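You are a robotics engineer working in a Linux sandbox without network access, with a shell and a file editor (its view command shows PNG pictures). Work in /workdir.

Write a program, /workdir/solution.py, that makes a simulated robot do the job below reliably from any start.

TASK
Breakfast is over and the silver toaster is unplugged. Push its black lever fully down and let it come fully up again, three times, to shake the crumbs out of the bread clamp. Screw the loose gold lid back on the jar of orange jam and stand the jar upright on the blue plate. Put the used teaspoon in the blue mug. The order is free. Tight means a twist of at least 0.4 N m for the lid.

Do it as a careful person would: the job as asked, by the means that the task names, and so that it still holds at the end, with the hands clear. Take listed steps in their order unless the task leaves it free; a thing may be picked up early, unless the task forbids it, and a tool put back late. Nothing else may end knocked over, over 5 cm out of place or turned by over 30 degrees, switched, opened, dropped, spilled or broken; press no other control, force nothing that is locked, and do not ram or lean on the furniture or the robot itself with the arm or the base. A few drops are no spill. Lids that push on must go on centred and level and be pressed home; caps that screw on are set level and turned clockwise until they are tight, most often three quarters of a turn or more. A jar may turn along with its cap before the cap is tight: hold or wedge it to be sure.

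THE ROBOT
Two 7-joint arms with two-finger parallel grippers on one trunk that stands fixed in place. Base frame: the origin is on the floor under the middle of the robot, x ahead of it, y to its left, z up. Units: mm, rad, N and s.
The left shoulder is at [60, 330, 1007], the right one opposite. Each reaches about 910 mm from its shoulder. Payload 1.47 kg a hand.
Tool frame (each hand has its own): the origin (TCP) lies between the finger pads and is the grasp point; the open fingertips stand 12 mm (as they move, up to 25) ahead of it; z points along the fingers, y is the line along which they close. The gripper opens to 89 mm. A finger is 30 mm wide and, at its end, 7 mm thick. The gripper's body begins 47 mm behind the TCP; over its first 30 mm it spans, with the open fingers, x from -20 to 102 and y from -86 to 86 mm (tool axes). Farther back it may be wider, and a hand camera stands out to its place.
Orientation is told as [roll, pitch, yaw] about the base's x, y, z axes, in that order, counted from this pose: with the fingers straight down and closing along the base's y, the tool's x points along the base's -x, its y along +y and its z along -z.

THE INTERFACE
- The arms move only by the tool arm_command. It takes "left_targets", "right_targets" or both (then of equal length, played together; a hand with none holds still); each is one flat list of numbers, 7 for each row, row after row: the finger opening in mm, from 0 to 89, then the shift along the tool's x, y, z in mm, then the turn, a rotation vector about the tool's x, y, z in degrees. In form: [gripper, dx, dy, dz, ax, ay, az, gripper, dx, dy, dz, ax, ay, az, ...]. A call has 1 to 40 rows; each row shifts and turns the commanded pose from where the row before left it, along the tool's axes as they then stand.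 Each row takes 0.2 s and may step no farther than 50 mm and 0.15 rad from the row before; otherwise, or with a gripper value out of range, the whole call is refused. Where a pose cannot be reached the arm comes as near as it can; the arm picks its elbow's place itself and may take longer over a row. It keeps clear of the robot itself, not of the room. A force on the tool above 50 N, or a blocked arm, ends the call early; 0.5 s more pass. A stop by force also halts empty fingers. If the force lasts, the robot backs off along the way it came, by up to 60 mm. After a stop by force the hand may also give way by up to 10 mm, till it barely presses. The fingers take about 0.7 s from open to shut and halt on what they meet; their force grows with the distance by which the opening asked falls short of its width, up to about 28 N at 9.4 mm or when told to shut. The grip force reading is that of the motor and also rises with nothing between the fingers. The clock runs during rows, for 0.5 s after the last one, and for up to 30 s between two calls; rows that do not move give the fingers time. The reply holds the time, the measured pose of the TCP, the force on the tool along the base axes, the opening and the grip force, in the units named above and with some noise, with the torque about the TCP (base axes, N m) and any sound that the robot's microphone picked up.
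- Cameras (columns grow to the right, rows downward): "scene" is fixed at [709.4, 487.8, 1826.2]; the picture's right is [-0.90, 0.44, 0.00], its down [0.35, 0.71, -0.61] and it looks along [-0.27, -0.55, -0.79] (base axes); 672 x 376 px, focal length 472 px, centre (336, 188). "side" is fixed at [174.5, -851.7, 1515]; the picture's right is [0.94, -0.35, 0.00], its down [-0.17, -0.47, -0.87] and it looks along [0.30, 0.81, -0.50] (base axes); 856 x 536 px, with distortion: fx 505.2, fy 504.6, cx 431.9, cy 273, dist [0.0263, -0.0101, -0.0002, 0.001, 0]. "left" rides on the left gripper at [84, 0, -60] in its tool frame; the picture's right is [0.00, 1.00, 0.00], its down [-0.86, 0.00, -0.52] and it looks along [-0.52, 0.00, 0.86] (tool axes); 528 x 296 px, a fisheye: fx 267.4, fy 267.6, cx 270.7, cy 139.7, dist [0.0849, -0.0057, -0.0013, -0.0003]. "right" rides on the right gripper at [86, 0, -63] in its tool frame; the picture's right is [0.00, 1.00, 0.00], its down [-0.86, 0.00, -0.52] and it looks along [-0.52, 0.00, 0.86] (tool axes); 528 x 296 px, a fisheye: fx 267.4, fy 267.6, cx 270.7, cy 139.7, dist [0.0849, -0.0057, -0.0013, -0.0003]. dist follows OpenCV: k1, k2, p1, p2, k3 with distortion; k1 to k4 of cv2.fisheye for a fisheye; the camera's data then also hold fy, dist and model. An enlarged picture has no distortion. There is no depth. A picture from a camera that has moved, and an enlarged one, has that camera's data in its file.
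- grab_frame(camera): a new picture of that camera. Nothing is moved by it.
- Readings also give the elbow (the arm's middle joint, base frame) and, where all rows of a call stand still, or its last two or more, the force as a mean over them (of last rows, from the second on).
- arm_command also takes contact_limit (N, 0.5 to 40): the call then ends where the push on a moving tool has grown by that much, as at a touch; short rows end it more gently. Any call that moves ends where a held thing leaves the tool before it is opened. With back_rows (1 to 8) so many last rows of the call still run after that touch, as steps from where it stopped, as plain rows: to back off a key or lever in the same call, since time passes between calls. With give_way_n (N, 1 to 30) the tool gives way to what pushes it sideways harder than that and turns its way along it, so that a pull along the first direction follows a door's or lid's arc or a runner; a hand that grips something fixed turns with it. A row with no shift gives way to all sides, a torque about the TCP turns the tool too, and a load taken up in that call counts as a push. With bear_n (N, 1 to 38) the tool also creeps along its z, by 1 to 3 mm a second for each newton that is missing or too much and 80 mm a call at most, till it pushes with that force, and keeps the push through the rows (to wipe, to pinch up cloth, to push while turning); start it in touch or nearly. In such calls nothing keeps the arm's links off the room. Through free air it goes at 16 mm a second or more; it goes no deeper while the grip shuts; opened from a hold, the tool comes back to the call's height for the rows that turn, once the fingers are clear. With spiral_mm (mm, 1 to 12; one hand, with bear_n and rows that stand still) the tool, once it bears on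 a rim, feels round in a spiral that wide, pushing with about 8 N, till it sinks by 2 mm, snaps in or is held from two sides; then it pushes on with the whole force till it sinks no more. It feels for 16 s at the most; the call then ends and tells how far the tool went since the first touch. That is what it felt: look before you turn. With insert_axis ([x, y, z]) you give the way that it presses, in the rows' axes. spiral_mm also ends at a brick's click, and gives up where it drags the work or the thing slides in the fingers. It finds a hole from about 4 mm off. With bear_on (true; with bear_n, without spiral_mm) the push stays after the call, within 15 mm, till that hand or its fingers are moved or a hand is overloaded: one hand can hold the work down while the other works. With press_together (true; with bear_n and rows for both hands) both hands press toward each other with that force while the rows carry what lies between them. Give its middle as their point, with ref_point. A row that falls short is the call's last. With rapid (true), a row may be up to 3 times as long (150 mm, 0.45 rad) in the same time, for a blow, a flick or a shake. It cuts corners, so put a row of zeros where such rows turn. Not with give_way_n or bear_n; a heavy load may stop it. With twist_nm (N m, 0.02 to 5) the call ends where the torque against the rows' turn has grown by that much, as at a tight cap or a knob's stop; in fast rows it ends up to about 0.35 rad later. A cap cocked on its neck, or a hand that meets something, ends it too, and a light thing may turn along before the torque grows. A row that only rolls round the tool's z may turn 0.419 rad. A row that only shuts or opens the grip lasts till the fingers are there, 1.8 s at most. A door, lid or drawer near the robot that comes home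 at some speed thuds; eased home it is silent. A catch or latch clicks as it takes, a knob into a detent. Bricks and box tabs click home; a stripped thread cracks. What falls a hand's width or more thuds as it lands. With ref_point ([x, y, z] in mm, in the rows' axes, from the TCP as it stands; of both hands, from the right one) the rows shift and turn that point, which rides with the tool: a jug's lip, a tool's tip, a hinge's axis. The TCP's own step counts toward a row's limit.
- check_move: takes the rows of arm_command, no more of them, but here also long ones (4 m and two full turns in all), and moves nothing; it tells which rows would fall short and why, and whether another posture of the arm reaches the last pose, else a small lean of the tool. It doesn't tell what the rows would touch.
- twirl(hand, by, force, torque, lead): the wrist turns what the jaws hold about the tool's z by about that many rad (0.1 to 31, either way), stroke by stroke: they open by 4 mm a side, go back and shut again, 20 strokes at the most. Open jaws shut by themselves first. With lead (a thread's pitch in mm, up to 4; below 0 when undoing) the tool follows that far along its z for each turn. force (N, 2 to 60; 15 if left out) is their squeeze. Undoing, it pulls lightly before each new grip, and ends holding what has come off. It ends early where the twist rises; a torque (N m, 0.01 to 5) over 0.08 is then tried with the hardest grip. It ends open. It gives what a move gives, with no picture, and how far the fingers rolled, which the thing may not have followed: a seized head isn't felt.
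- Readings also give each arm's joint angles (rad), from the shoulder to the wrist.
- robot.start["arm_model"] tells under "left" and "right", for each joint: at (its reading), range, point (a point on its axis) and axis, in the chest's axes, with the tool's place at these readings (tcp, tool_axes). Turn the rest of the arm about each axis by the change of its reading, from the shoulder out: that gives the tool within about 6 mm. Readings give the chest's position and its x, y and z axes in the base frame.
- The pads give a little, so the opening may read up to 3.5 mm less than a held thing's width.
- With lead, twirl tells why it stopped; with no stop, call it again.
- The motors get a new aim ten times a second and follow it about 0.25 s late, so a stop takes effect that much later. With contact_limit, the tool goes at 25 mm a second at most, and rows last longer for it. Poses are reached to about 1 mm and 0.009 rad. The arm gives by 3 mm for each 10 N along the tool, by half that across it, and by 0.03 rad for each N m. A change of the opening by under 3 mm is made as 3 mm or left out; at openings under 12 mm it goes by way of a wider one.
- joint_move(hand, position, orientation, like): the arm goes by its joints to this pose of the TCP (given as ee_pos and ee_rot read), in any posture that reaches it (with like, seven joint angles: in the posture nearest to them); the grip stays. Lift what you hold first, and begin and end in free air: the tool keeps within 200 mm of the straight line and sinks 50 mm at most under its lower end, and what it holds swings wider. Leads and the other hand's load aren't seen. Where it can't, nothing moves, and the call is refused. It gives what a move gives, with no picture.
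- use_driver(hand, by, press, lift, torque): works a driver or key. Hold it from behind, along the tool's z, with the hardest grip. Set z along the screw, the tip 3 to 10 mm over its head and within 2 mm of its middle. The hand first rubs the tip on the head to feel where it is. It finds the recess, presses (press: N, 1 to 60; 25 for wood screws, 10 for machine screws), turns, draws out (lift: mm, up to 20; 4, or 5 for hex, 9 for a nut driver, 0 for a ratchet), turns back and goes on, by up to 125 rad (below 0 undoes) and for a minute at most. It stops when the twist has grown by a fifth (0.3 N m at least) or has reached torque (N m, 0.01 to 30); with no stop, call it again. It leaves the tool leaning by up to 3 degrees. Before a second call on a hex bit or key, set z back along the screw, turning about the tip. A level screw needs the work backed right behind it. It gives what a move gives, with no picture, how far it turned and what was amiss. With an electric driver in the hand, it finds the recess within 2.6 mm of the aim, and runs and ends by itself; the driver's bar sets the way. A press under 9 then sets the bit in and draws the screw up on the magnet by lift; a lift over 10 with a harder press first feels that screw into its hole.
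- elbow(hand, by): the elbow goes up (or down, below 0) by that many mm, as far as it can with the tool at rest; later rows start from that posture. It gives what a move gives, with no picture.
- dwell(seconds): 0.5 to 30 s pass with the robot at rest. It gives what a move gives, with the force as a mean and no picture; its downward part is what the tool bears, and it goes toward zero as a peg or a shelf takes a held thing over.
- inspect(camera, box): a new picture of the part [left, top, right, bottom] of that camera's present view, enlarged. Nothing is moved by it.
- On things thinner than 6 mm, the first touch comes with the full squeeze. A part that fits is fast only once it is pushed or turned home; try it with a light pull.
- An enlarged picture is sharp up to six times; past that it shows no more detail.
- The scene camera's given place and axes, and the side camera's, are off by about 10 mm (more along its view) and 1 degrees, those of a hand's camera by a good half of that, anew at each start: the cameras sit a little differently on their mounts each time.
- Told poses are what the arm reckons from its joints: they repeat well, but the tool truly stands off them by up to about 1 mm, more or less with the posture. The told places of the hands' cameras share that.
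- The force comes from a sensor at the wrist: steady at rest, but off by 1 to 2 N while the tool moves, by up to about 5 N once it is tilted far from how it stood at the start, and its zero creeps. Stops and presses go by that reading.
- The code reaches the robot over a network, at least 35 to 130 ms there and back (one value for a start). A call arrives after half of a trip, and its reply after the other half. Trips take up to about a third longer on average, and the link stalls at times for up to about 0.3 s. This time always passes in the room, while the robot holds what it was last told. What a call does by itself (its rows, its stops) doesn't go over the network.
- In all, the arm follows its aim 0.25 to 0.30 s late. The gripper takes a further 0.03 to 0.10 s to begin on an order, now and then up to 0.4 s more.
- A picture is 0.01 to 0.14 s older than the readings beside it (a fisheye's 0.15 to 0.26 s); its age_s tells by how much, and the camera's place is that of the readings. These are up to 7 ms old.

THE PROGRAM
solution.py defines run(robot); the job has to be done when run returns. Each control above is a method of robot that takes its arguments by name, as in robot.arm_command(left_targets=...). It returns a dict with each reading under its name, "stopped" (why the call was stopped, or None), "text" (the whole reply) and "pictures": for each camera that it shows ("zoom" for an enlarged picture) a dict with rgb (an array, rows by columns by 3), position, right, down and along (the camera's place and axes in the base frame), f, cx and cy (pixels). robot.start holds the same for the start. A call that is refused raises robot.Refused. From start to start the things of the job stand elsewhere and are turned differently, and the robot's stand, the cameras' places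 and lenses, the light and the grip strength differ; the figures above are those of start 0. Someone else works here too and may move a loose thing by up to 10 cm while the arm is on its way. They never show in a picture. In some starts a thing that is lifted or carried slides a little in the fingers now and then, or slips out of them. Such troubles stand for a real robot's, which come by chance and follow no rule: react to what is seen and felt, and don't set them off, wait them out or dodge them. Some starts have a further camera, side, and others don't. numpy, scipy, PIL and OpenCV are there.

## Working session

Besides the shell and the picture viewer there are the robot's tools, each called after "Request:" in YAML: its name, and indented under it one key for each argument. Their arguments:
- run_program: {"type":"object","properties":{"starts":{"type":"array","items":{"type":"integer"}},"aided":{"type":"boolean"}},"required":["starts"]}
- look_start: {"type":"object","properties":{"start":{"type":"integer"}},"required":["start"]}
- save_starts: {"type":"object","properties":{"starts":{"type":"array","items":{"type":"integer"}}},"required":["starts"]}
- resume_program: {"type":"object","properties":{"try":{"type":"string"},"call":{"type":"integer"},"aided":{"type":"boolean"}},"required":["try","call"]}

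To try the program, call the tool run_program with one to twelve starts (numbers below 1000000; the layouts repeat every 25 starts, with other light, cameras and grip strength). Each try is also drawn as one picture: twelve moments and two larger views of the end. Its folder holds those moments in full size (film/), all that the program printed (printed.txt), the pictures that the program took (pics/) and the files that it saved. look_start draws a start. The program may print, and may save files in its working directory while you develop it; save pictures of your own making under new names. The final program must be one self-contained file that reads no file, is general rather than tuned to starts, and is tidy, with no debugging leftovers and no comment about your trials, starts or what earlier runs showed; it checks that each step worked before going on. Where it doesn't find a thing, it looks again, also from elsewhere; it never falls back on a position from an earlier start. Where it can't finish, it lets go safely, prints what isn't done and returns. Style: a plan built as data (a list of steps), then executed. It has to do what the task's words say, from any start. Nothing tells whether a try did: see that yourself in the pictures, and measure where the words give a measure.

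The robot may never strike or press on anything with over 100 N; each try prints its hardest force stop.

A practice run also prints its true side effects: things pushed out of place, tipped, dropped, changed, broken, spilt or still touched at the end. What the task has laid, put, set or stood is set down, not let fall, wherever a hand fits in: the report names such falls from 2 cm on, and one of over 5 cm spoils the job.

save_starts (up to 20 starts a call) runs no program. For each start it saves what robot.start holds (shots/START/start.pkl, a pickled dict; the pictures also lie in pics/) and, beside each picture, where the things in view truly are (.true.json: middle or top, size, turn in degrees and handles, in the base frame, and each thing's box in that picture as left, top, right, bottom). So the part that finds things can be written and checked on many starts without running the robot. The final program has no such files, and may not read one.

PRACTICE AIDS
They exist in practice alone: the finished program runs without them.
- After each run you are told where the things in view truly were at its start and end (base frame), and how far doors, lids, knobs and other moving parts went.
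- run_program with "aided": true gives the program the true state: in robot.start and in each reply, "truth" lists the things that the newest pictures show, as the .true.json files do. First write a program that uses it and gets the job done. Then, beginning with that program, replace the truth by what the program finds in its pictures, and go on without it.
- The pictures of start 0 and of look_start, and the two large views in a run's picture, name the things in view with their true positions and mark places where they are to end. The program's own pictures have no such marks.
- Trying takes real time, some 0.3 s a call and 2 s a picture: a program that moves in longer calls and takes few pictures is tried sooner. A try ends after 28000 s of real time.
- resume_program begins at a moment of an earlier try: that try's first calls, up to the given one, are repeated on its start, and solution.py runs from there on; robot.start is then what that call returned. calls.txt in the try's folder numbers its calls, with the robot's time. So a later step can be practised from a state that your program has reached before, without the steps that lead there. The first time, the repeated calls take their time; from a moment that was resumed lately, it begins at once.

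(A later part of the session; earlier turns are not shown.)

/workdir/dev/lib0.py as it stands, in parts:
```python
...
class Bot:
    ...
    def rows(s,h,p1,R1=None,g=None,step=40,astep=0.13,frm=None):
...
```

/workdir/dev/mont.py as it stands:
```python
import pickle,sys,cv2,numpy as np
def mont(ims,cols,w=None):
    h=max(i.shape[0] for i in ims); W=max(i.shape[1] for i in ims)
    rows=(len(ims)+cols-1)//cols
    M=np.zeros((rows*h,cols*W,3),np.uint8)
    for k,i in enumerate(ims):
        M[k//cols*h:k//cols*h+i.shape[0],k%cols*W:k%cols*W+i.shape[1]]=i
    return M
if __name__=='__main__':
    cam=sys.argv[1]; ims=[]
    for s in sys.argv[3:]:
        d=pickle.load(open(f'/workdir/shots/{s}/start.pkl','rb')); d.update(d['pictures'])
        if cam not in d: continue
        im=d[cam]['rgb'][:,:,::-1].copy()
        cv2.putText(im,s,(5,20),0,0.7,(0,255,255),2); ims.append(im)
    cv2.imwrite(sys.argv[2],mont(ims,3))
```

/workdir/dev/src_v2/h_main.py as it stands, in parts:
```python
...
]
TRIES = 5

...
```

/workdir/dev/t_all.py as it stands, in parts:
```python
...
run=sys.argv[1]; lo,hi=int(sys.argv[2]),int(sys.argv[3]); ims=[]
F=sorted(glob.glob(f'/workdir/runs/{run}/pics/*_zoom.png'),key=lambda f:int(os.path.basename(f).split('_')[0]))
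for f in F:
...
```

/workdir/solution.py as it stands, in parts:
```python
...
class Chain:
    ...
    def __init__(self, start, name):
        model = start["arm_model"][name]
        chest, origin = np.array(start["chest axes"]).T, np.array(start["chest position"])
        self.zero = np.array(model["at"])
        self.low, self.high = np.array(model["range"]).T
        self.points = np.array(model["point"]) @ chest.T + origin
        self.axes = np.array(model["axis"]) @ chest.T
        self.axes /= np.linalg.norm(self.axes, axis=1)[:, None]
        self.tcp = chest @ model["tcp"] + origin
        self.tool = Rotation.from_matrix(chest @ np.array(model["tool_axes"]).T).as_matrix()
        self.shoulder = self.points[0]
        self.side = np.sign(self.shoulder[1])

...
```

Request:
run_program:
  starts: [1030,1031,1033,1035,1038,1040,1043,1046,1050,1052,1053,1054]

```text
start 1030: the program ran to its end; ended at 775 s after 433 calls; force stops 0; side effects: none; picture: runs/056_start1030/film.png
truly, at the start (base frame, mm): toaster lever middle [881.0, 120.0, 1041.0], slid to -0.0 (shut 0.0, open 76.0); apricot jam jar middle [709.0, 53.0, 966.0], turned 57.0 degrees; side plate top [509.0, 466.0, 921.0], turned -6.0 degrees; teaspoon middle [411.0, -63.0, 922.0], turned 63.0 degrees; mug blue top [733.0, -250.0, 922.0], turned 82.0 degrees; lid middle [500.0, 70.0, 922.0], turned -90.0 degrees
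truly, at the end (base frame, mm): toaster lever middle [881.0, 120.0, 1041.0], slid to -0.0 (shut 0.0, open 76.0); apricot jam jar middle [507.0, 463.0, 973.0], turned 96.0 degrees; side plate top [509.0, 466.0, 921.0], turned -6.0 degrees; teaspoon middle [744.0, -260.0, 982.0], turned 140.0 degrees; mug blue top [733.0, -250.0, 922.0], turned 82.0 degrees; lid middle [507.0, 463.0, 1021.0], turned 65.0 degrees; third tripod leg middle [405.0, 635.0, 958.0], turned to 2.7 degrees (shut 0.0, open 52.0); second tripod leg middle [408.0, 622.0, 928.0], turned to 2.2 degrees (shut 0.0, open 52.0); side plate middle [509.0, 466.0, 925.0], turned -6.0 degrees; first tripod leg middle [404.0, 665.0, 930.0], turned to 7.7 degrees (shut 0.0, open 52.0)
truly, parts that move: toaster lever slides from 0 (shut) to 76 (open) mm: -0 at the start, -0 to 76 on the way, -0 at the end; third tripod leg turns from 0 (shut) to 52 (open) degrees: 2.7 at the start, 2.7 to 2.7 on the way, 2.7 at the end; second tripod leg turns from 0 (shut) to 52 (open) degrees: 2.2 at the start, 2.2 to 2.2 on the way, 2.2 at the end; first tripod leg turns from 0 (shut) to 52 (open) degrees: 7.7 at the start, 7.7 to 7.7 on the way, 7.7 at the end; kettle switch turns from 0 (shut) to 14 (open) degrees: 0 at the start, 0 to 0 on the way, 0 at the end; kettle lid turns from 0 (shut) to 82 (open) degrees: -0 at the start, -0 to -0 on the way, -0 at the end; toaster browning dial turns from 0 (shut) to 250 (open) degrees: 100 at the start, 100 to 100 on the way, 100 at the end; toaster cancel button slides from 0 (shut) to 2 (open) mm: -0 at the start, -0 to -0 on the way, -0 at the end
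The job is done.

start 1031: the program ran to its end; ended at 740 s after 398 calls; force stops 0; side effects: none; picture: runs/056_start1031/film.png
truly, at the start (base frame, mm): toaster lever middle [881.0, 170.0, 1041.0], slid to -0.0 (shut 0.0, open 76.0); apricot jam jar middle [676.0, 17.0, 966.0], turned 38.0 degrees; side plate top [465.0, 307.0, 921.0], turned 163.0 degrees; teaspoon middle [419.0, -210.0, 922.0], turned 95.0 degrees; mug blue top [561.0, -340.0, 922.0], turned 111.0 degrees; lid middle [500.0, 120.0, 922.0], turned -90.0 degrees; side plate middle [465.0, 307.0, 925.0], turned 163.0 degrees; mug middle [555.0, -323.0, 962.0], turned 111.0 degrees
truly, at the end (base frame, mm): toaster lever middle [881.0, 170.0, 1041.0], slid to -0.0 (shut 0.0, open 76.0); apricot jam jar middle [468.0, 307.0, 973.0], turned 61.0 degrees; side plate top [465.0, 307.0, 921.0], turned 163.0 degrees; teaspoon middle [572.0, -351.0, 982.0], turned 134.0 degrees; mug blue top [561.0, -340.0, 922.0], turned 111.0 degrees; lid middle [468.0, 307.0, 1021.0], turned 68.0 degrees; side plate middle [465.0, 307.0, 925.0], turned 163.0 degrees; third tripod leg middle [405.0, 685.0, 958.0], turned to 2.7 degrees (shut 0.0, open 52.0); mug middle [555.0, -323.0, 962.0], turned 111.0 degrees; second tripod leg middle [408.0, 672.0, 928.0], turned to 2.2 degrees (shut 0.0, open 52.0)
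truly, parts that move: toaster lever slides from 0 (shut) to 76 (open) mm: -0 at the start, -0 to 76 on the way, -0 at the end; third tripod leg turns from 0 (shut) to 52 (open) degrees: 2.7 at the start, 2.7 to 2.7 on the way, 2.7 at the end; second tripod leg turns from 0 (shut) to 52 (open) degrees: 2.2 at the start, 2.2 to 2.2 on the way, 2.2 at the end; kettle switch turns from 0 (shut) to 14 (open) degrees: 0 at the start, 0 to 0 on the way, 0 at the end; kettle lid turns from 0 (shut) to 82 (open) degrees: -0 at the start, -0 to -0 on the way, -0 at the end; toaster browning dial turns from 0 (shut) to 250 (open) degrees: 100 at the start, 100 to 100 on the way, 100 at the end; toaster cancel button slides from 0 (shut) to 2 (open) mm: -0 at the start, -0 to -0 on the way, -0 at the end; kitchen scale tare button slides from 0 (shut) to 2 (open) mm: -0 at the start, -0 to -0 on the way, -0 at the end
The job is done.

start 1033: the program ran to its end; ended at 875 s after 493 calls; force stops 0; side effects: none; picture: runs/056_start1033/film.png
truly, at the start (base frame, mm): toaster lever middle [881.0, 70.0, 1041.0], slid to -0.0 (shut 0.0, open 76.0); apricot jam jar middle [666.0, -13.0, 966.0], turned 25.0 degrees; side plate top [467.0, 298.0, 921.0], turned 102.0 degrees; teaspoon middle [600.0, -375.0, 922.0], turned -158.0 degrees; mug blue top [629.0, -209.0, 922.0], turned -150.0 degrees; lid middle [500.0, 20.0, 922.0], turned -90.0 degrees; side plate middle [467.0, 298.0, 925.0], turned 102.0 degrees
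truly, at the end (base frame, mm): toaster lever middle [881.0, 70.0, 1041.0], slid to -0.0 (shut 0.0, open 76.0); apricot jam jar middle [466.0, 298.0, 973.0], turned 41.0 degrees; side plate top [467.0, 298.0, 921.0], turned 102.0 degrees; teaspoon middle [640.0, -194.0, 984.0], turned -123.0 degrees; mug blue top [629.0, -209.0, 922.0], turned -150.0 degrees; lid middle [466.0, 298.0, 1021.0], turned 4.0 degrees; third tripod leg middle [405.0, 585.0, 958.0], turned to 2.7 degrees (shut 0.0, open 52.0); second tripod leg middle [408.0, 572.0, 928.0], turned to 2.2 degrees (shut 0.0, open 52.0); first tripod leg middle [404.0, 615.0, 930.0], turned to 7.7 degrees (shut 0.0, open 52.0); side plate middle [467.0, 298.0, 925.0], turned 102.0 degrees
truly, parts that move: toaster lever slides from 0 (shut) to 76 (open) mm: -0 at the start, -0 to 76 on the way, -0 at the end; third tripod leg turns from 0 (shut) to 52 (open) degrees: 2.7 at the start, 2.7 to 2.7 on the way, 2.7 at the end; second tripod leg turns from 0 (shut) to 52 (open) degrees: 2.2 at the start, 2.2 to 2.2 on the way, 2.2 at the end; first tripod leg turns from 0 (shut) to 52 (open) degrees: 7.7 at the start, 7.7 to 7.7 on the way, 7.7 at the end; kettle lid turns from 0 (shut) to 82 (open) degrees: -0 at the start, -0 to -0 on the way, -0 at the end; kettle switch turns from 0 (shut) to 14 (open) degrees: 0 at the start, 0 to 0 on the way, 0 at the end; toaster browning dial turns from 0 (shut) to 250 (open) degrees: 100 at the start, 100 to 100 on the way, 100 at the end; toaster cancel button slides from 0 (shut) to 2 (open) mm: -0 at the start, -0 to -0 on the way, -0 at the end
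Setback: the jar slipped out of the fingers
The job is done.

start 1035: the program ran to its end; ended at 635 s after 352 calls; force stops 0; side effects: none; picture: runs/056_start1035/film.png
truly, at the start (base frame, mm): toaster lever middle [831.0, 20.0, 1041.0], slid to -0.0 (shut 0.0, open 76.0); apricot jam jar middle [572.0, -194.0, 966.0], turned 45.0 degrees; side plate top [432.0, 200.0, 921.0], turned 86.0 degrees; teaspoon middle [700.0, -189.0, 922.0], turned 130.0 degrees; mug blue top [608.0, -378.0, 922.0], turned 60.0 degrees; third tripod leg middle [355.0, 535.0, 958.0], turned to 2.7 degrees (shut 0.0, open 52.0); first tripod leg middle [354.0, 565.0, 930.0], turned to 7.7 degrees (shut 0.0, open 52.0); second tripod leg middle [358.0, 522.0, 928.0], turned to 2.2 degrees (shut 0.0, open 52.0); phone tripod middle [541.0, 560.0, 948.0], turned 97.0 degrees; tripod extension middle [590.0, 565.0, 951.0], slid to 0.0 (shut 0.0, open 150.0); tripod thumb screw middle [678.0, 604.0, 956.0], turned to 0.0 degrees (shut 0.0, open 120.0); phone clamp jaw middle [714.0, 580.0, 991.0], slid to -0.0 (shut 0.0, open 28.0); tripod head middle [703.0, 578.0, 947.0], turned to 85.0 degrees (shut 0.0, open 85.0); lid middle [450.0, -30.0, 922.0], turned -90.0 degrees
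truly, at the end (base frame, mm): toaster lever middle [831.0, 20.0, 1041.0], slid to -0.0 (shut 0.0, open 76.0); apricot jam jar middle [434.0, 201.0, 973.0], turned 84.0 degrees; side plate top [432.0, 200.0, 921.0], turned 86.0 degrees; teaspoon middle [610.0, -391.0, 982.0], turned 121.0 degrees; mug blue top [604.0, -378.0, 922.0], turned 54.0 degrees; third tripod leg middle [355.0, 535.0, 958.0], turned to 2.7 degrees (shut 0.0, open 52.0); second tripod leg middle [358.0, 522.0, 928.0], turned to 2.2 degrees (shut 0.0, open 52.0); lid middle [434.0, 201.0, 1021.0], turned 50.0 degrees; first tripod leg middle [354.0, 565.0, 930.0], turned to 7.7 degrees (shut 0.0, open 52.0); phone tripod middle [541.0, 560.0, 948.0], turned 97.0 degrees; side plate middle [432.0, 200.0, 925.0], turned 86.0 degrees
truly, parts that move: toaster lever slides from 0 (shut) to 76 (open) mm: -0 at the start, -0 to 76 on the way, -0 at the end; third tripod leg turns from 0 (shut) to 52 (open) degrees: 2.7 at the start, 2.7 to 2.7 on the way, 2.7 at the end; first tripod leg turns from 0 (shut) to 52 (open) degrees: 7.7 at the start, 7.7 to 7.7 on the way, 7.7 at the end; second tripod leg turns from 0 (shut) to 52 (open) degrees: 2.2 at the start, 2.2 to 2.2 on the way, 2.2 at the end; tripod extension slides from 0 (shut) to 150 (open) mm: 0 at the start, 0 to 0 on the way, 0 at the end; tripod thumb screw turns from 0 (shut) to 120 (open) degrees: 0 at the start, 0 to 0 on the way, 0 at the end; phone clamp jaw slides from 0 (shut) to 28 (open) mm: -0 at the start, -0 to -0 on the way, -0 at the end; tripod head turns from 0 (shut) to 85 (open) degrees: 85 at the start, 85 to 85 on the way, 85 at the end
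The job is done.

start 1038: the program ran to its end; ended at 748 s after 415 calls; force stops 0; side effects: none; picture: runs/056_start1038/film.png
truly, at the start (base frame, mm): toaster lever middle [881.0, 70.0, 1041.0], slid to -0.0 (shut 0.0, open 76.0); apricot jam jar middle [723.0, -160.0, 966.0], turned -8.0 degrees; side plate top [486.0, 401.0, 921.0], turned -96.0 degrees; teaspoon middle [563.0, -323.0, 922.0], turned 89.0 degrees; mug blue top [473.0, -173.0, 922.0], turned 87.0 degrees; mug middle [474.0, -155.0, 962.0], turned 87.0 degrees; lid middle [500.0, 20.0, 922.0], turned -90.0 degrees; side plate middle [486.0, 401.0, 925.0], turned -96.0 degrees
truly, at the end (base frame, mm): toaster lever middle [881.0, 70.0, 1041.0], slid to -0.0 (shut 0.0, open 76.0); apricot jam jar middle [486.0, 403.0, 973.0], turned 51.0 degrees; side plate top [486.0, 401.0, 921.0], turned -96.0 degrees; teaspoon middle [473.0, -158.0, 982.0], turned -96.0 degrees; mug blue top [473.0, -173.0, 922.0], turned 87.0 degrees; lid middle [486.0, 403.0, 1021.0], turned -43.0 degrees; third tripod leg middle [405.0, 585.0, 958.0], turned to 2.7 degrees (shut 0.0, open 52.0); second tripod leg middle [408.0, 572.0, 928.0], turned to 2.2 degrees (shut 0.0, open 52.0); side plate middle [486.0, 401.0, 925.0], turned -96.0 degrees; first tripod leg middle [404.0, 615.0, 930.0], turned to 7.7 degrees (shut 0.0, open 52.0)
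truly, parts that move: toaster lever slides from 0 (shut) to 76 (open) mm: -0 at the start, -0 to 76 on the way, -0 at the end; third tripod leg turns from 0 (shut) to 52 (open) degrees: 2.7 at the start, 2.7 to 2.7 on the way, 2.7 at the end; second tripod leg turns from 0 (shut) to 52 (open) degrees: 2.2 at the start, 2.2 to 2.2 on the way, 2.2 at the end; first tripod leg turns from 0 (shut) to 52 (open) degrees: 7.7 at the start, 7.7 to 7.7 on the way, 7.7 at the end; kettle lid turns from 0 (shut) to 82 (open) degrees: -0 at the start, -0 to -0 on the way, -0 at the end; kettle switch turns from 0 (shut) to 14 (open) degrees: 0 at the start, 0 to 0 on the way, 0 at the end; toaster browning dial turns from 0 (shut) to 250 (open) degrees: 100 at the start, 100 to 100 on the way, 100 at the end; toaster cancel button slides from 0 (shut) to 2 (open) mm: -0 at the start, -0 to -0 on the way, -0 at the end
The job is done.

start 1040: the program ran to its end; ended at 758 s after 422 calls; force stops 0; side effects: none; picture: runs/056_start1040/film.png
truly, at the start (base frame, mm): toaster lever middle [881.0, 70.0, 1041.0], slid to -0.0 (shut 0.0, open 76.0); apricot jam jar middle [637.0, 29.0, 966.0], turned -40.0 degrees; side plate top [472.0, 245.0, 921.0], turned 177.0 degrees; teaspoon middle [457.0, -202.0, 922.0], turned -174.0 degrees; mug blue top [675.0, -337.0, 922.0], turned 71.0 degrees; lid middle [500.0, 20.0, 922.0], turned -90.0 degrees; side plate middle [472.0, 245.0, 925.0], turned 177.0 degrees
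truly, at the end (base frame, mm): toaster lever middle [881.0, 70.0, 1041.0], slid to -0.0 (shut 0.0, open 76.0); apricot jam jar middle [474.0, 246.0, 973.0], turned -27.0 degrees; side plate top [472.0, 245.0, 921.0], turned 177.0 degrees; teaspoon middle [683.0, -325.0, 982.0], turned -137.0 degrees; mug blue top [675.0, -337.0, 922.0], turned 71.0 degrees; lid middle [474.0, 246.0, 1021.0], turned 82.0 degrees; third tripod leg middle [405.0, 585.0, 958.0], turned to 2.7 degrees (shut 0.0, open 52.0); second tripod leg middle [408.0, 572.0, 928.0], turned to 2.2 degrees (shut 0.0, open 52.0); first tripod leg middle [404.0, 615.0, 930.0], turned to 7.7 degrees (shut 0.0, open 52.0); side plate middle [472.0, 245.0, 925.0], turned 177.0 degrees
truly, parts that move: toaster lever slides from 0 (shut) to 76 (open) mm: -0 at the start, -0 to 76 on the way, -0 at the end; third tripod leg turns from 0 (shut) to 52 (open) degrees: 2.7 at the start, 2.7 to 2.7 on the way, 2.7 at the end; second tripod leg turns from 0 (shut) to 52 (open) degrees: 2.2 at the start, 2.2 to 2.2 on the way, 2.2 at the end; first tripod leg turns from 0 (shut) to 52 (open) degrees: 7.7 at the start, 7.7 to 7.7 on the way, 7.7 at the end; kettle lid turns from 0 (shut) to 82 (open) degrees: -0 at the start, -0 to -0 on the way, -0 at the end; kettle switch turns from 0 (shut) to 14 (open) degrees: 0 at the start, 0 to 0 on the way, 0 at the end; toaster browning dial turns from 0 (shut) to 250 (open) degrees: 100 at the start, 100 to 100 on the way, 100 at the end; toaster cancel button slides from 0 (shut) to 2 (open) mm: -0 at the start, -0 to -0 on the way, -0 at the end
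The job is done.

start 1043: the program ran to its end; ended at 753 s after 406 calls; force stops 0; side effects: none; picture: runs/056_start1043/film.png
truly, at the start (base frame, mm): toaster lever middle [881.0, 120.0, 1041.0], slid to -0.0 (shut 0.0, open 76.0); apricot jam jar middle [802.0, -115.0, 966.0], turned -13.0 degrees; side plate top [516.0, 269.0, 921.0], turned -92.0 degrees; teaspoon middle [435.0, -170.0, 922.0], turned -172.0 degrees; mug blue top [711.0, 7.0, 922.0], turned 119.0 degrees; lid middle [500.0, 70.0, 922.0], turned -90.0 degrees; side plate middle [516.0, 269.0, 925.0], turned -92.0 degrees
truly, at the end (base frame, mm): toaster lever middle [881.0, 120.0, 1041.0], slid to -0.0 (shut 0.0, open 76.0); apricot jam jar middle [517.0, 269.0, 973.0], turned 34.0 degrees; side plate top [516.0, 269.0, 921.0], turned -93.0 degrees; teaspoon middle [725.0, 3.0, 982.0], turned 164.0 degrees; mug blue top [711.0, 7.0, 922.0], turned 119.0 degrees; lid middle [517.0, 269.0, 1021.0], turned 42.0 degrees; third tripod leg middle [405.0, 635.0, 958.0], turned to 2.7 degrees (shut 0.0, open 52.0); second tripod leg middle [408.0, 622.0, 928.0], turned to 2.2 degrees (shut 0.0, open 52.0); first tripod leg middle [404.0, 665.0, 930.0], turned to 7.7 degrees (shut 0.0, open 52.0); side plate middle [516.0, 269.0, 925.0], turned -93.0 degrees
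truly, parts that move: toaster lever slides from 0 (shut) to 76 (open) mm: -0 at the start, -0 to 76 on the way, -0 at the end; third tripod leg turns from 0 (shut) to 52 (open) degrees: 2.7 at the start, 2.7 to 2.7 on the way, 2.7 at the end; second tripod leg turns from 0 (shut) to 52 (open) degrees: 2.2 at the start, 2.2 to 2.2 on the way, 2.2 at the end; first tripod leg turns from 0 (shut) to 52 (open) degrees: 7.7 at the start, 7.7 to 7.7 on the way, 7.7 at the end; kettle switch turns from 0 (shut) to 14 (open) degrees: 0 at the start, 0 to 0 on the way, 0 at the end; kettle lid turns from 0 (shut) to 82 (open) degrees: -0 at the start, -0 to -0 on the way, -0 at the end; toaster browning dial turns from 0 (shut) to 250 (open) degrees: 100 at the start, 100 to 100 on the way, 100 at the end; toaster cancel button slides from 0 (shut) to 2 (open) mm: -0 at the start, -0 to -0 on the way, -0 at the end
The job is done.

start 1046: the program ran to its end; ended at 741 s after 396 calls; force stops 0; side effects: none; picture: runs/056_start1046/film.png
truly, at the start (base frame, mm): toaster lever middle [831.0, 70.0, 1041.0], slid to -0.0 (shut 0.0, open 76.0); apricot jam jar middle [716.0, -80.0, 966.0], turned -154.0 degrees; side plate top [431.0, 353.0, 921.0], turned -109.0 degrees; teaspoon middle [619.0, -113.0, 922.0], turned 76.0 degrees; mug blue top [487.0, -144.0, 922.0], turned 78.0 degrees; mug middle [491.0, -127.0, 962.0], turned 78.0 degrees; lid middle [450.0, 20.0, 922.0], turned -90.0 degrees; side plate middle [431.0, 353.0, 925.0], turned -109.0 degrees
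truly, at the end (base frame, mm): toaster lever middle [831.0, 70.0, 1041.0], slid to -0.0 (shut 0.0, open 76.0); apricot jam jar middle [432.0, 352.0, 973.0], turned -83.0 degrees; side plate top [431.0, 353.0, 921.0], turned -109.0 degrees; teaspoon middle [496.0, -163.0, 986.0], turned 119.0 degrees; mug blue top [487.0, -144.0, 922.0], turned 78.0 degrees; lid middle [432.0, 352.0, 1021.0], turned 94.0 degrees; third tripod leg middle [355.0, 585.0, 958.0], turned to 2.7 degrees (shut 0.0, open 52.0); second tripod leg middle [358.0, 572.0, 928.0], turned to 2.2 degrees (shut 0.0, open 52.0); side plate middle [431.0, 353.0, 925.0], turned -109.0 degrees; first tripod leg middle [354.0, 615.0, 930.0], turned to 7.7 degrees (shut 0.0, open 52.0); phone tripod middle [541.0, 610.0, 948.0], turned 97.0 degrees
truly, parts that move: toaster lever slides from 0 (shut) to 76 (open) mm: -0 at the start, -0 to 76 on the way, -0 at the end; third tripod leg turns from 0 (shut) to 52 (open) degrees: 2.7 at the start, 2.7 to 2.7 on the way, 2.7 at the end; second tripod leg turns from 0 (shut) to 52 (open) degrees: 2.2 at the start, 2.2 to 2.2 on the way, 2.2 at the end; first tripod leg turns from 0 (shut) to 52 (open) degrees: 7.7 at the start, 7.7 to 7.7 on the way, 7.7 at the end; kettle switch turns from 0 (shut) to 14 (open) degrees: 0 at the start, 0 to 0 on the way, 0 at the end; toaster browning dial turns from 0 (shut) to 250 (open) degrees: 100 at the start, 100 to 100 on the way, 100 at the end; kettle lid turns from 0 (shut) to 82 (open) degrees: -0 at the start, -0 to -0 on the way, -0 at the end; toaster cancel button slides from 0 (shut) to 2 (open) mm: -0 at the start, -0 to -0 on the way, -0 at the end
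The job is done.

start 1050: the program ran to its end; ended at 935 s after 514 calls; force stops 0; side effects: none; picture: runs/056_start1050/film.png
truly, at the start (base frame, mm): toaster lever middle [881.0, 70.0, 1041.0], slid to -0.0 (shut 0.0, open 76.0); apricot jam jar middle [552.0, -107.0, 966.0], turned 132.0 degrees; side plate top [470.0, 205.0, 921.0], turned -168.0 degrees; teaspoon middle [430.0, -412.0, 922.0], turned -80.0 degrees; side plate middle [470.0, 205.0, 925.0], turned -168.0 degrees; lid middle [500.0, 20.0, 922.0], turned -90.0 degrees
truly, at the end (base frame, mm): toaster lever middle [881.0, 70.0, 1041.0], slid to -0.0 (shut 0.0, open 76.0); apricot jam jar middle [472.0, 206.0, 973.0], turned 155.0 degrees; side plate top [470.0, 205.0, 921.0], turned -168.0 degrees; teaspoon middle [716.0, -135.0, 986.0], turned -101.0 degrees; third tripod leg middle [405.0, 585.0, 958.0], turned to 2.7 degrees (shut 0.0, open 52.0); lid middle [472.0, 206.0, 1021.0], turned 24.0 degrees; second tripod leg middle [408.0, 572.0, 928.0], turned to 2.2 degrees (shut 0.0, open 52.0); first tripod leg middle [404.0, 615.0, 930.0], turned to 7.7 degrees (shut 0.0, open 52.0)
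truly, parts that move: toaster lever slides from 0 (shut) to 76 (open) mm: -0 at the start, -0 to 76 on the way, -0 at the end; third tripod leg turns from 0 (shut) to 52 (open) degrees: 2.7 at the start, 2.7 to 2.7 on the way, 2.7 at the end; second tripod leg turns from 0 (shut) to 52 (open) degrees: 2.2 at the start, 2.2 to 2.2 on the way, 2.2 at the end; first tripod leg turns from 0 (shut) to 52 (open) degrees: 7.7 at the start, 7.7 to 7.7 on the way, 7.7 at the end; kettle lid turns from 0 (shut) to 82 (open) degrees: -0 at the start, -0 to -0 on the way, -0 at the end; kettle switch turns from 0 (shut) to 14 (open) degrees: 0 at the start, 0 to 0 on the way, 0 at the end; toaster browning dial turns from 0 (shut) to 250 (open) degrees: 100 at the start, 100 to 100 on the way, 100 at the end; toaster cancel button slides from 0 (shut) to 2 (open) mm: -0 at the start, -0 to -0 on the way, -0 at the end
Setback: the right arm was stopped: stopped in row 1 (right hand): the held thing left the tool; the commanded pose is now the measured one
Setback: the right arm was stopped: stopped in row 3 (right hand): the held thing left the tool; the commanded pose is now the measured one
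Setback: the right arm was stopped: stopped in row 6 (right hand): the held thing left the tool; the commanded pose is now the measured one
The job is done.

start 1052: the program ran to its end; ended at 843 s after 481 calls; force stops 0; side effects: none; picture: runs/056_start1052/film.png
truly, at the start (base frame, mm): toaster lever middle [831.0, 20.0, 1041.0], slid to -0.0 (shut 0.0, open 76.0); apricot jam jar middle [617.0, -96.0, 966.0], turned 20.0 degrees; side plate top [415.0, 163.0, 921.0], turned -13.0 degrees; teaspoon middle [462.0, -287.0, 922.0], turned 91.0 degrees; mug blue top [466.0, -477.0, 922.0], turned -139.0 degrees; third tripod leg middle [355.0, 535.0, 958.0], turned to 2.7 degrees (shut 0.0, open 52.0); first tripod leg middle [354.0, 565.0, 930.0], turned to 7.7 degrees (shut 0.0, open 52.0); second tripod leg middle [358.0, 522.0, 928.0], turned to 2.2 degrees (shut 0.0, open 52.0); phone tripod middle [541.0, 560.0, 948.0], turned 97.0 degrees; tripod extension middle [590.0, 565.0, 951.0], slid to 0.0 (shut 0.0, open 150.0); lid middle [450.0, -30.0, 922.0], turned -90.0 degrees; tripod thumb screw middle [678.0, 604.0, 956.0], turned to 0.0 degrees (shut 0.0, open 120.0); phone clamp jaw middle [714.0, 580.0, 991.0], slid to -0.0 (shut 0.0, open 28.0); tripod head middle [703.0, 578.0, 947.0], turned to 85.0 degrees (shut 0.0, open 85.0); mug middle [452.0, -489.0, 962.0], turned -139.0 degrees
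truly, at the end (base frame, mm): toaster lever middle [831.0, 20.0, 1041.0], slid to -0.0 (shut 0.0, open 76.0); apricot jam jar middle [417.0, 165.0, 973.0], turned 31.0 degrees; side plate top [415.0, 163.0, 921.0], turned -13.0 degrees; teaspoon middle [474.0, -490.0, 982.0], turned 115.0 degrees; mug blue top [466.0, -477.0, 922.0], turned -139.0 degrees; third tripod leg middle [355.0, 535.0, 958.0], turned to 2.7 degrees (shut 0.0, open 52.0); mug middle [452.0, -489.0, 962.0], turned -139.0 degrees; second tripod leg middle [358.0, 522.0, 928.0], turned to 2.2 degrees (shut 0.0, open 52.0); first tripod leg middle [354.0, 565.0, 930.0], turned to 7.7 degrees (shut 0.0, open 52.0); lid middle [417.0, 165.0, 1021.0], turned 91.0 degrees; phone tripod middle [541.0, 560.0, 948.0], turned 97.0 degrees
truly, parts that move: toaster lever slides from 0 (shut) to 76 (open) mm: -0 at the start, -0 to 76 on the way, -0 at the end; third tripod leg turns from 0 (shut) to 52 (open) degrees: 2.7 at the start, 2.7 to 2.7 on the way, 2.7 at the end; first tripod leg turns from 0 (shut) to 52 (open) degrees: 7.7 at the start, 7.7 to 7.7 on the way, 7.7 at the end; second tripod leg turns from 0 (shut) to 52 (open) degrees: 2.2 at the start, 2.2 to 2.2 on the way, 2.2 at the end; tripod extension slides from 0 (shut) to 150 (open) mm: 0 at the start, 0 to 0 on the way, 0 at the end; tripod thumb screw turns from 0 (shut) to 120 (open) degrees: 0 at the start, 0 to 0 on the way, 0 at the end; phone clamp jaw slides from 0 (shut) to 28 (open) mm: -0 at the start, -0 to -0 on the way, -0 at the end; tripod head turns from 0 (shut) to 85 (open) degrees: 85 at the start, 85 to 85 on the way, 85 at the end
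Setback: the fingers missed the spoon
The job is done.

start 1053: the program ran to its end; ended at 725 s after 407 calls; force stops 0; side effects: none; picture: runs/056_start1053/film.png
truly, at the start (base frame, mm): toaster lever middle [881.0, 70.0, 1041.0], slid to -0.0 (shut 0.0, open 76.0); apricot jam jar middle [464.0, 134.0, 966.0], turned -179.0 degrees; side plate top [491.0, 312.0, 921.0], turned 88.0 degrees; teaspoon middle [682.0, -100.0, 922.0], turned 78.0 degrees; mug blue top [472.0, -186.0, 922.0], turned -176.0 degrees; mug middle [454.0, -187.0, 962.0], turned -176.0 degrees; lid middle [500.0, 20.0, 922.0], turned -90.0 degrees; side plate middle [491.0, 312.0, 925.0], turned 88.0 degrees
truly, at the end (base frame, mm): toaster lever middle [881.0, 70.0, 1041.0], slid to -0.0 (shut 0.0, open 76.0); apricot jam jar middle [493.0, 317.0, 973.0], turned -156.0 degrees; side plate top [491.0, 317.0, 921.0], turned 88.0 degrees; teaspoon middle [478.0, -203.0, 984.0], turned 114.0 degrees; mug blue top [472.0, -186.0, 922.0], turned -176.0 degrees; lid middle [493.0, 317.0, 1021.0], turned -151.0 degrees; third tripod leg middle [405.0, 585.0, 958.0], turned to 2.7 degrees (shut 0.0, open 52.0); second tripod leg middle [408.0, 572.0, 928.0], turned to 2.2 degrees (shut 0.0, open 52.0); first tripod leg middle [404.0, 615.0, 930.0], turned to 7.7 degrees (shut 0.0, open 52.0); side plate middle [491.0, 317.0, 925.0], turned 88.0 degrees; mug middle [454.0, -187.0, 962.0], turned -176.0 degrees
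truly, parts that move: toaster lever slides from 0 (shut) to 76 (open) mm: -0 at the start, -0 to 76 on the way, -0 at the end; third tripod leg turns from 0 (shut) to 52 (open) degrees: 2.7 at the start, 2.7 to 2.7 on the way, 2.7 at the end; second tripod leg turns from 0 (shut) to 52 (open) degrees: 2.2 at the start, 2.2 to 2.2 on the way, 2.2 at the end; first tripod leg turns from 0 (shut) to 52 (open) degrees: 7.7 at the start, 7.7 to 7.7 on the way, 7.7 at the end; kettle lid turns from 0 (shut) to 82 (open) degrees: -0 at the start, -0 to -0 on the way, -0 at the end; kettle switch turns from 0 (shut) to 14 (open) degrees: 0 at the start, 0 to 0 on the way, 0 at the end; toaster browning dial turns from 0 (shut) to 250 (open) degrees: 100 at the start, 100 to 100 on the way, 100 at the end; toaster cancel button slides from 0 (shut) to 2 (open) mm: -0 at the start, -0 to -0 on the way, -0 at the end
Setback: the jar slipped out of the fingers
The job is done.

start 1054: the program ran to its end; ended at 892 s after 490 calls; force stops 0; side effects: none; picture: runs/056_start1054/film.png
truly, at the start (base frame, mm): toaster lever middle [831.0, 120.0, 1041.0], slid to -0.0 (shut 0.0, open 76.0); apricot jam jar middle [556.0, -75.0, 966.0], turned -38.0 degrees; side plate top [421.0, 359.0, 921.0], turned -83.0 degrees; teaspoon middle [468.0, -240.0, 922.0], turned 147.0 degrees; mug blue top [738.0, -223.0, 922.0], turned -89.0 degrees; third tripod leg middle [355.0, 635.0, 958.0], turned to 2.7 degrees (shut 0.0, open 52.0); second tripod leg middle [358.0, 622.0, 928.0], turned to 2.2 degrees (shut 0.0, open 52.0); first tripod leg middle [354.0, 665.0, 930.0], turned to 7.7 degrees (shut 0.0, open 52.0); side plate middle [421.0, 359.0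, 925.0], turned -83.0 degrees
truly, at the end (base frame, mm): toaster lever middle [831.0, 120.0, 1041.0], slid to -0.0 (shut 0.0, open 76.0); apricot jam jar middle [420.0, 358.0, 973.0], turned 10.0 degrees; side plate top [421.0, 359.0, 921.0], turned -83.0 degrees; teaspoon middle [757.0, -228.0, 984.0], turned 156.0 degrees; mug blue top [738.0, -223.0, 922.0], turned -89.0 degrees; lid middle [420.0, 358.0, 1021.0], turned 57.0 degrees; side plate middle [421.0, 359.0, 925.0], turned -83.0 degrees; third tripod leg middle [355.0, 635.0, 958.0], turned to 2.7 degrees (shut 0.0, open 52.0); second tripod leg middle [358.0, 622.0, 928.0], turned to 2.2 degrees (shut 0.0, open 52.0); first tripod leg middle [354.0, 665.0, 930.0], turned to 7.7 degrees (shut 0.0, open 52.0)
truly, parts that move: toaster lever slides from 0 (shut) to 76 (open) mm: -0 at the start, -0 to 76 on the way, -0 at the end; third tripod leg turns from 0 (shut) to 52 (open) degrees: 2.7 at the start, 2.7 to 2.7 on the way, 2.7 at the end; second tripod leg turns from 0 (shut) to 52 (open) degrees: 2.2 at the start, 2.2 to 2.2 on the way, 2.2 at the end; first tripod leg turns from 0 (shut) to 52 (open) degrees: 7.7 at the start, 7.7 to 7.7 on the way, 7.7 at the end; kettle switch turns from 0 (shut) to 14 (open) degrees: 0 at the start, 0 to 0 on the way, 0 at the end; kettle lid turns from 0 (shut) to 82 (open) degrees: -0 at the start, -0 to -0 on the way, -0 at the end; toaster browning dial turns from 0 (shut) to 250 (open) degrees: 100 at the start, 100 to 100 on the way, 100 at the end; toaster cancel button slides from 0 (shut) to 2 (open) mm: -0 at the start, -0 to -0 on the way, -0 at the end
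Setback: the right arm was stopped: stopped in row 7 (right hand): the held thing left the tool; the commanded pose is now the measured one
Setback: the right arm was stopped: stopped in row 11 (right hand): the held thing left the tool; the commanded pose is now the measured one
The job is done.
```

```bash
cd /workdir/dev; cmp ../solution.py ../runs/056_start1054/solution.py && echo same; cat > t_end.py <<'E'
from data import *
ims=[]
for r in sorted(glob.glob('/workdir/runs/056_*')):
    im=cv2.imread(r+'/film.png'); h,w=im.shape[:2]; im=im[int(h*.63):,:w//2]
    im=cv2.resize(im,(352,200),interpolation=cv2.INTER_AREA); cv2.putText(im,r[-4:],(3,14),0,0.5,(255,255,255),2); ims.append(im)
top=mont(ims,4); rows=[top]
for run in ('056_start1050','056_start1054'):
    F=sorted(glob.glob(f'/workdir/runs/{run}/pics/*_zoom.png'),key=lambda f:int(os.path.basename(f).split('_')[0]))
    close=[f for f in F if json.load(open(f[:-3]+'json'))['position'][2]<1190][-11:]
    row=np.hstack([cv2.resize(cv2.imread(f),(128,128),interpolation=cv2.INTER_AREA) for f in close]); cv2.putText(row,run[-4:],(3,14),0,0.5,(255,255,255),2)
    rows.append(cv2.resize(row,(top.shape[1],128)))
cv2.imwrite('m.png',np.vstack(rows))
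E
python t_end.py
```

```text
same
```

View /workdir/dev/m.png

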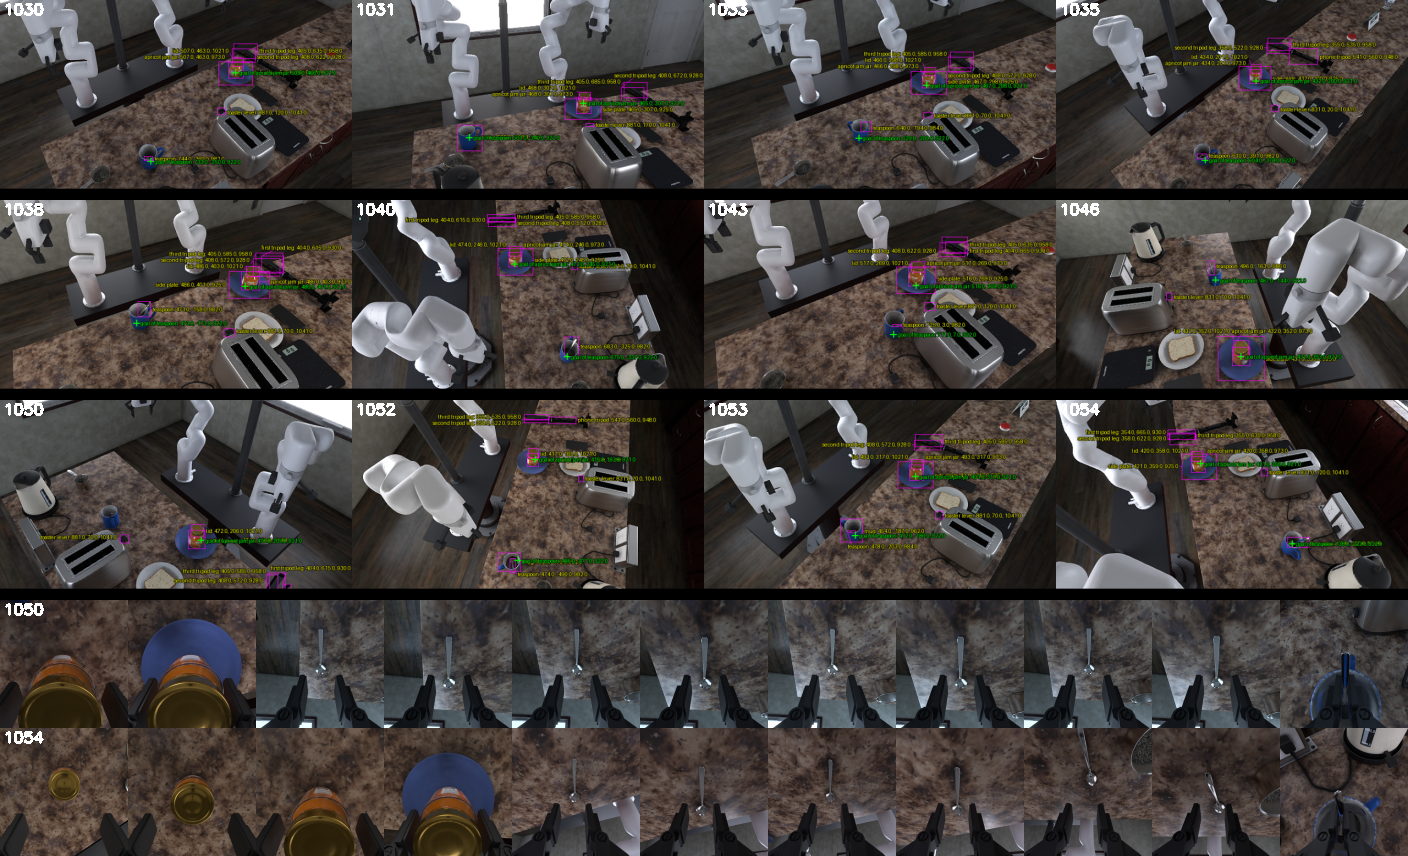

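```bash
cd /workdir; sed -i 's/^TRIES = 5$/TRIES = 8/' src/h_main.py; cat src/*.py > solution.py; python -c "import solution"; rm -rf __pycache__; diff dev/solution_v3.py solution.py; cp solution.py dev/solution_v4.py
```

```text
1495c1495
< TRIES = 5
---
> TRIES = 8
```

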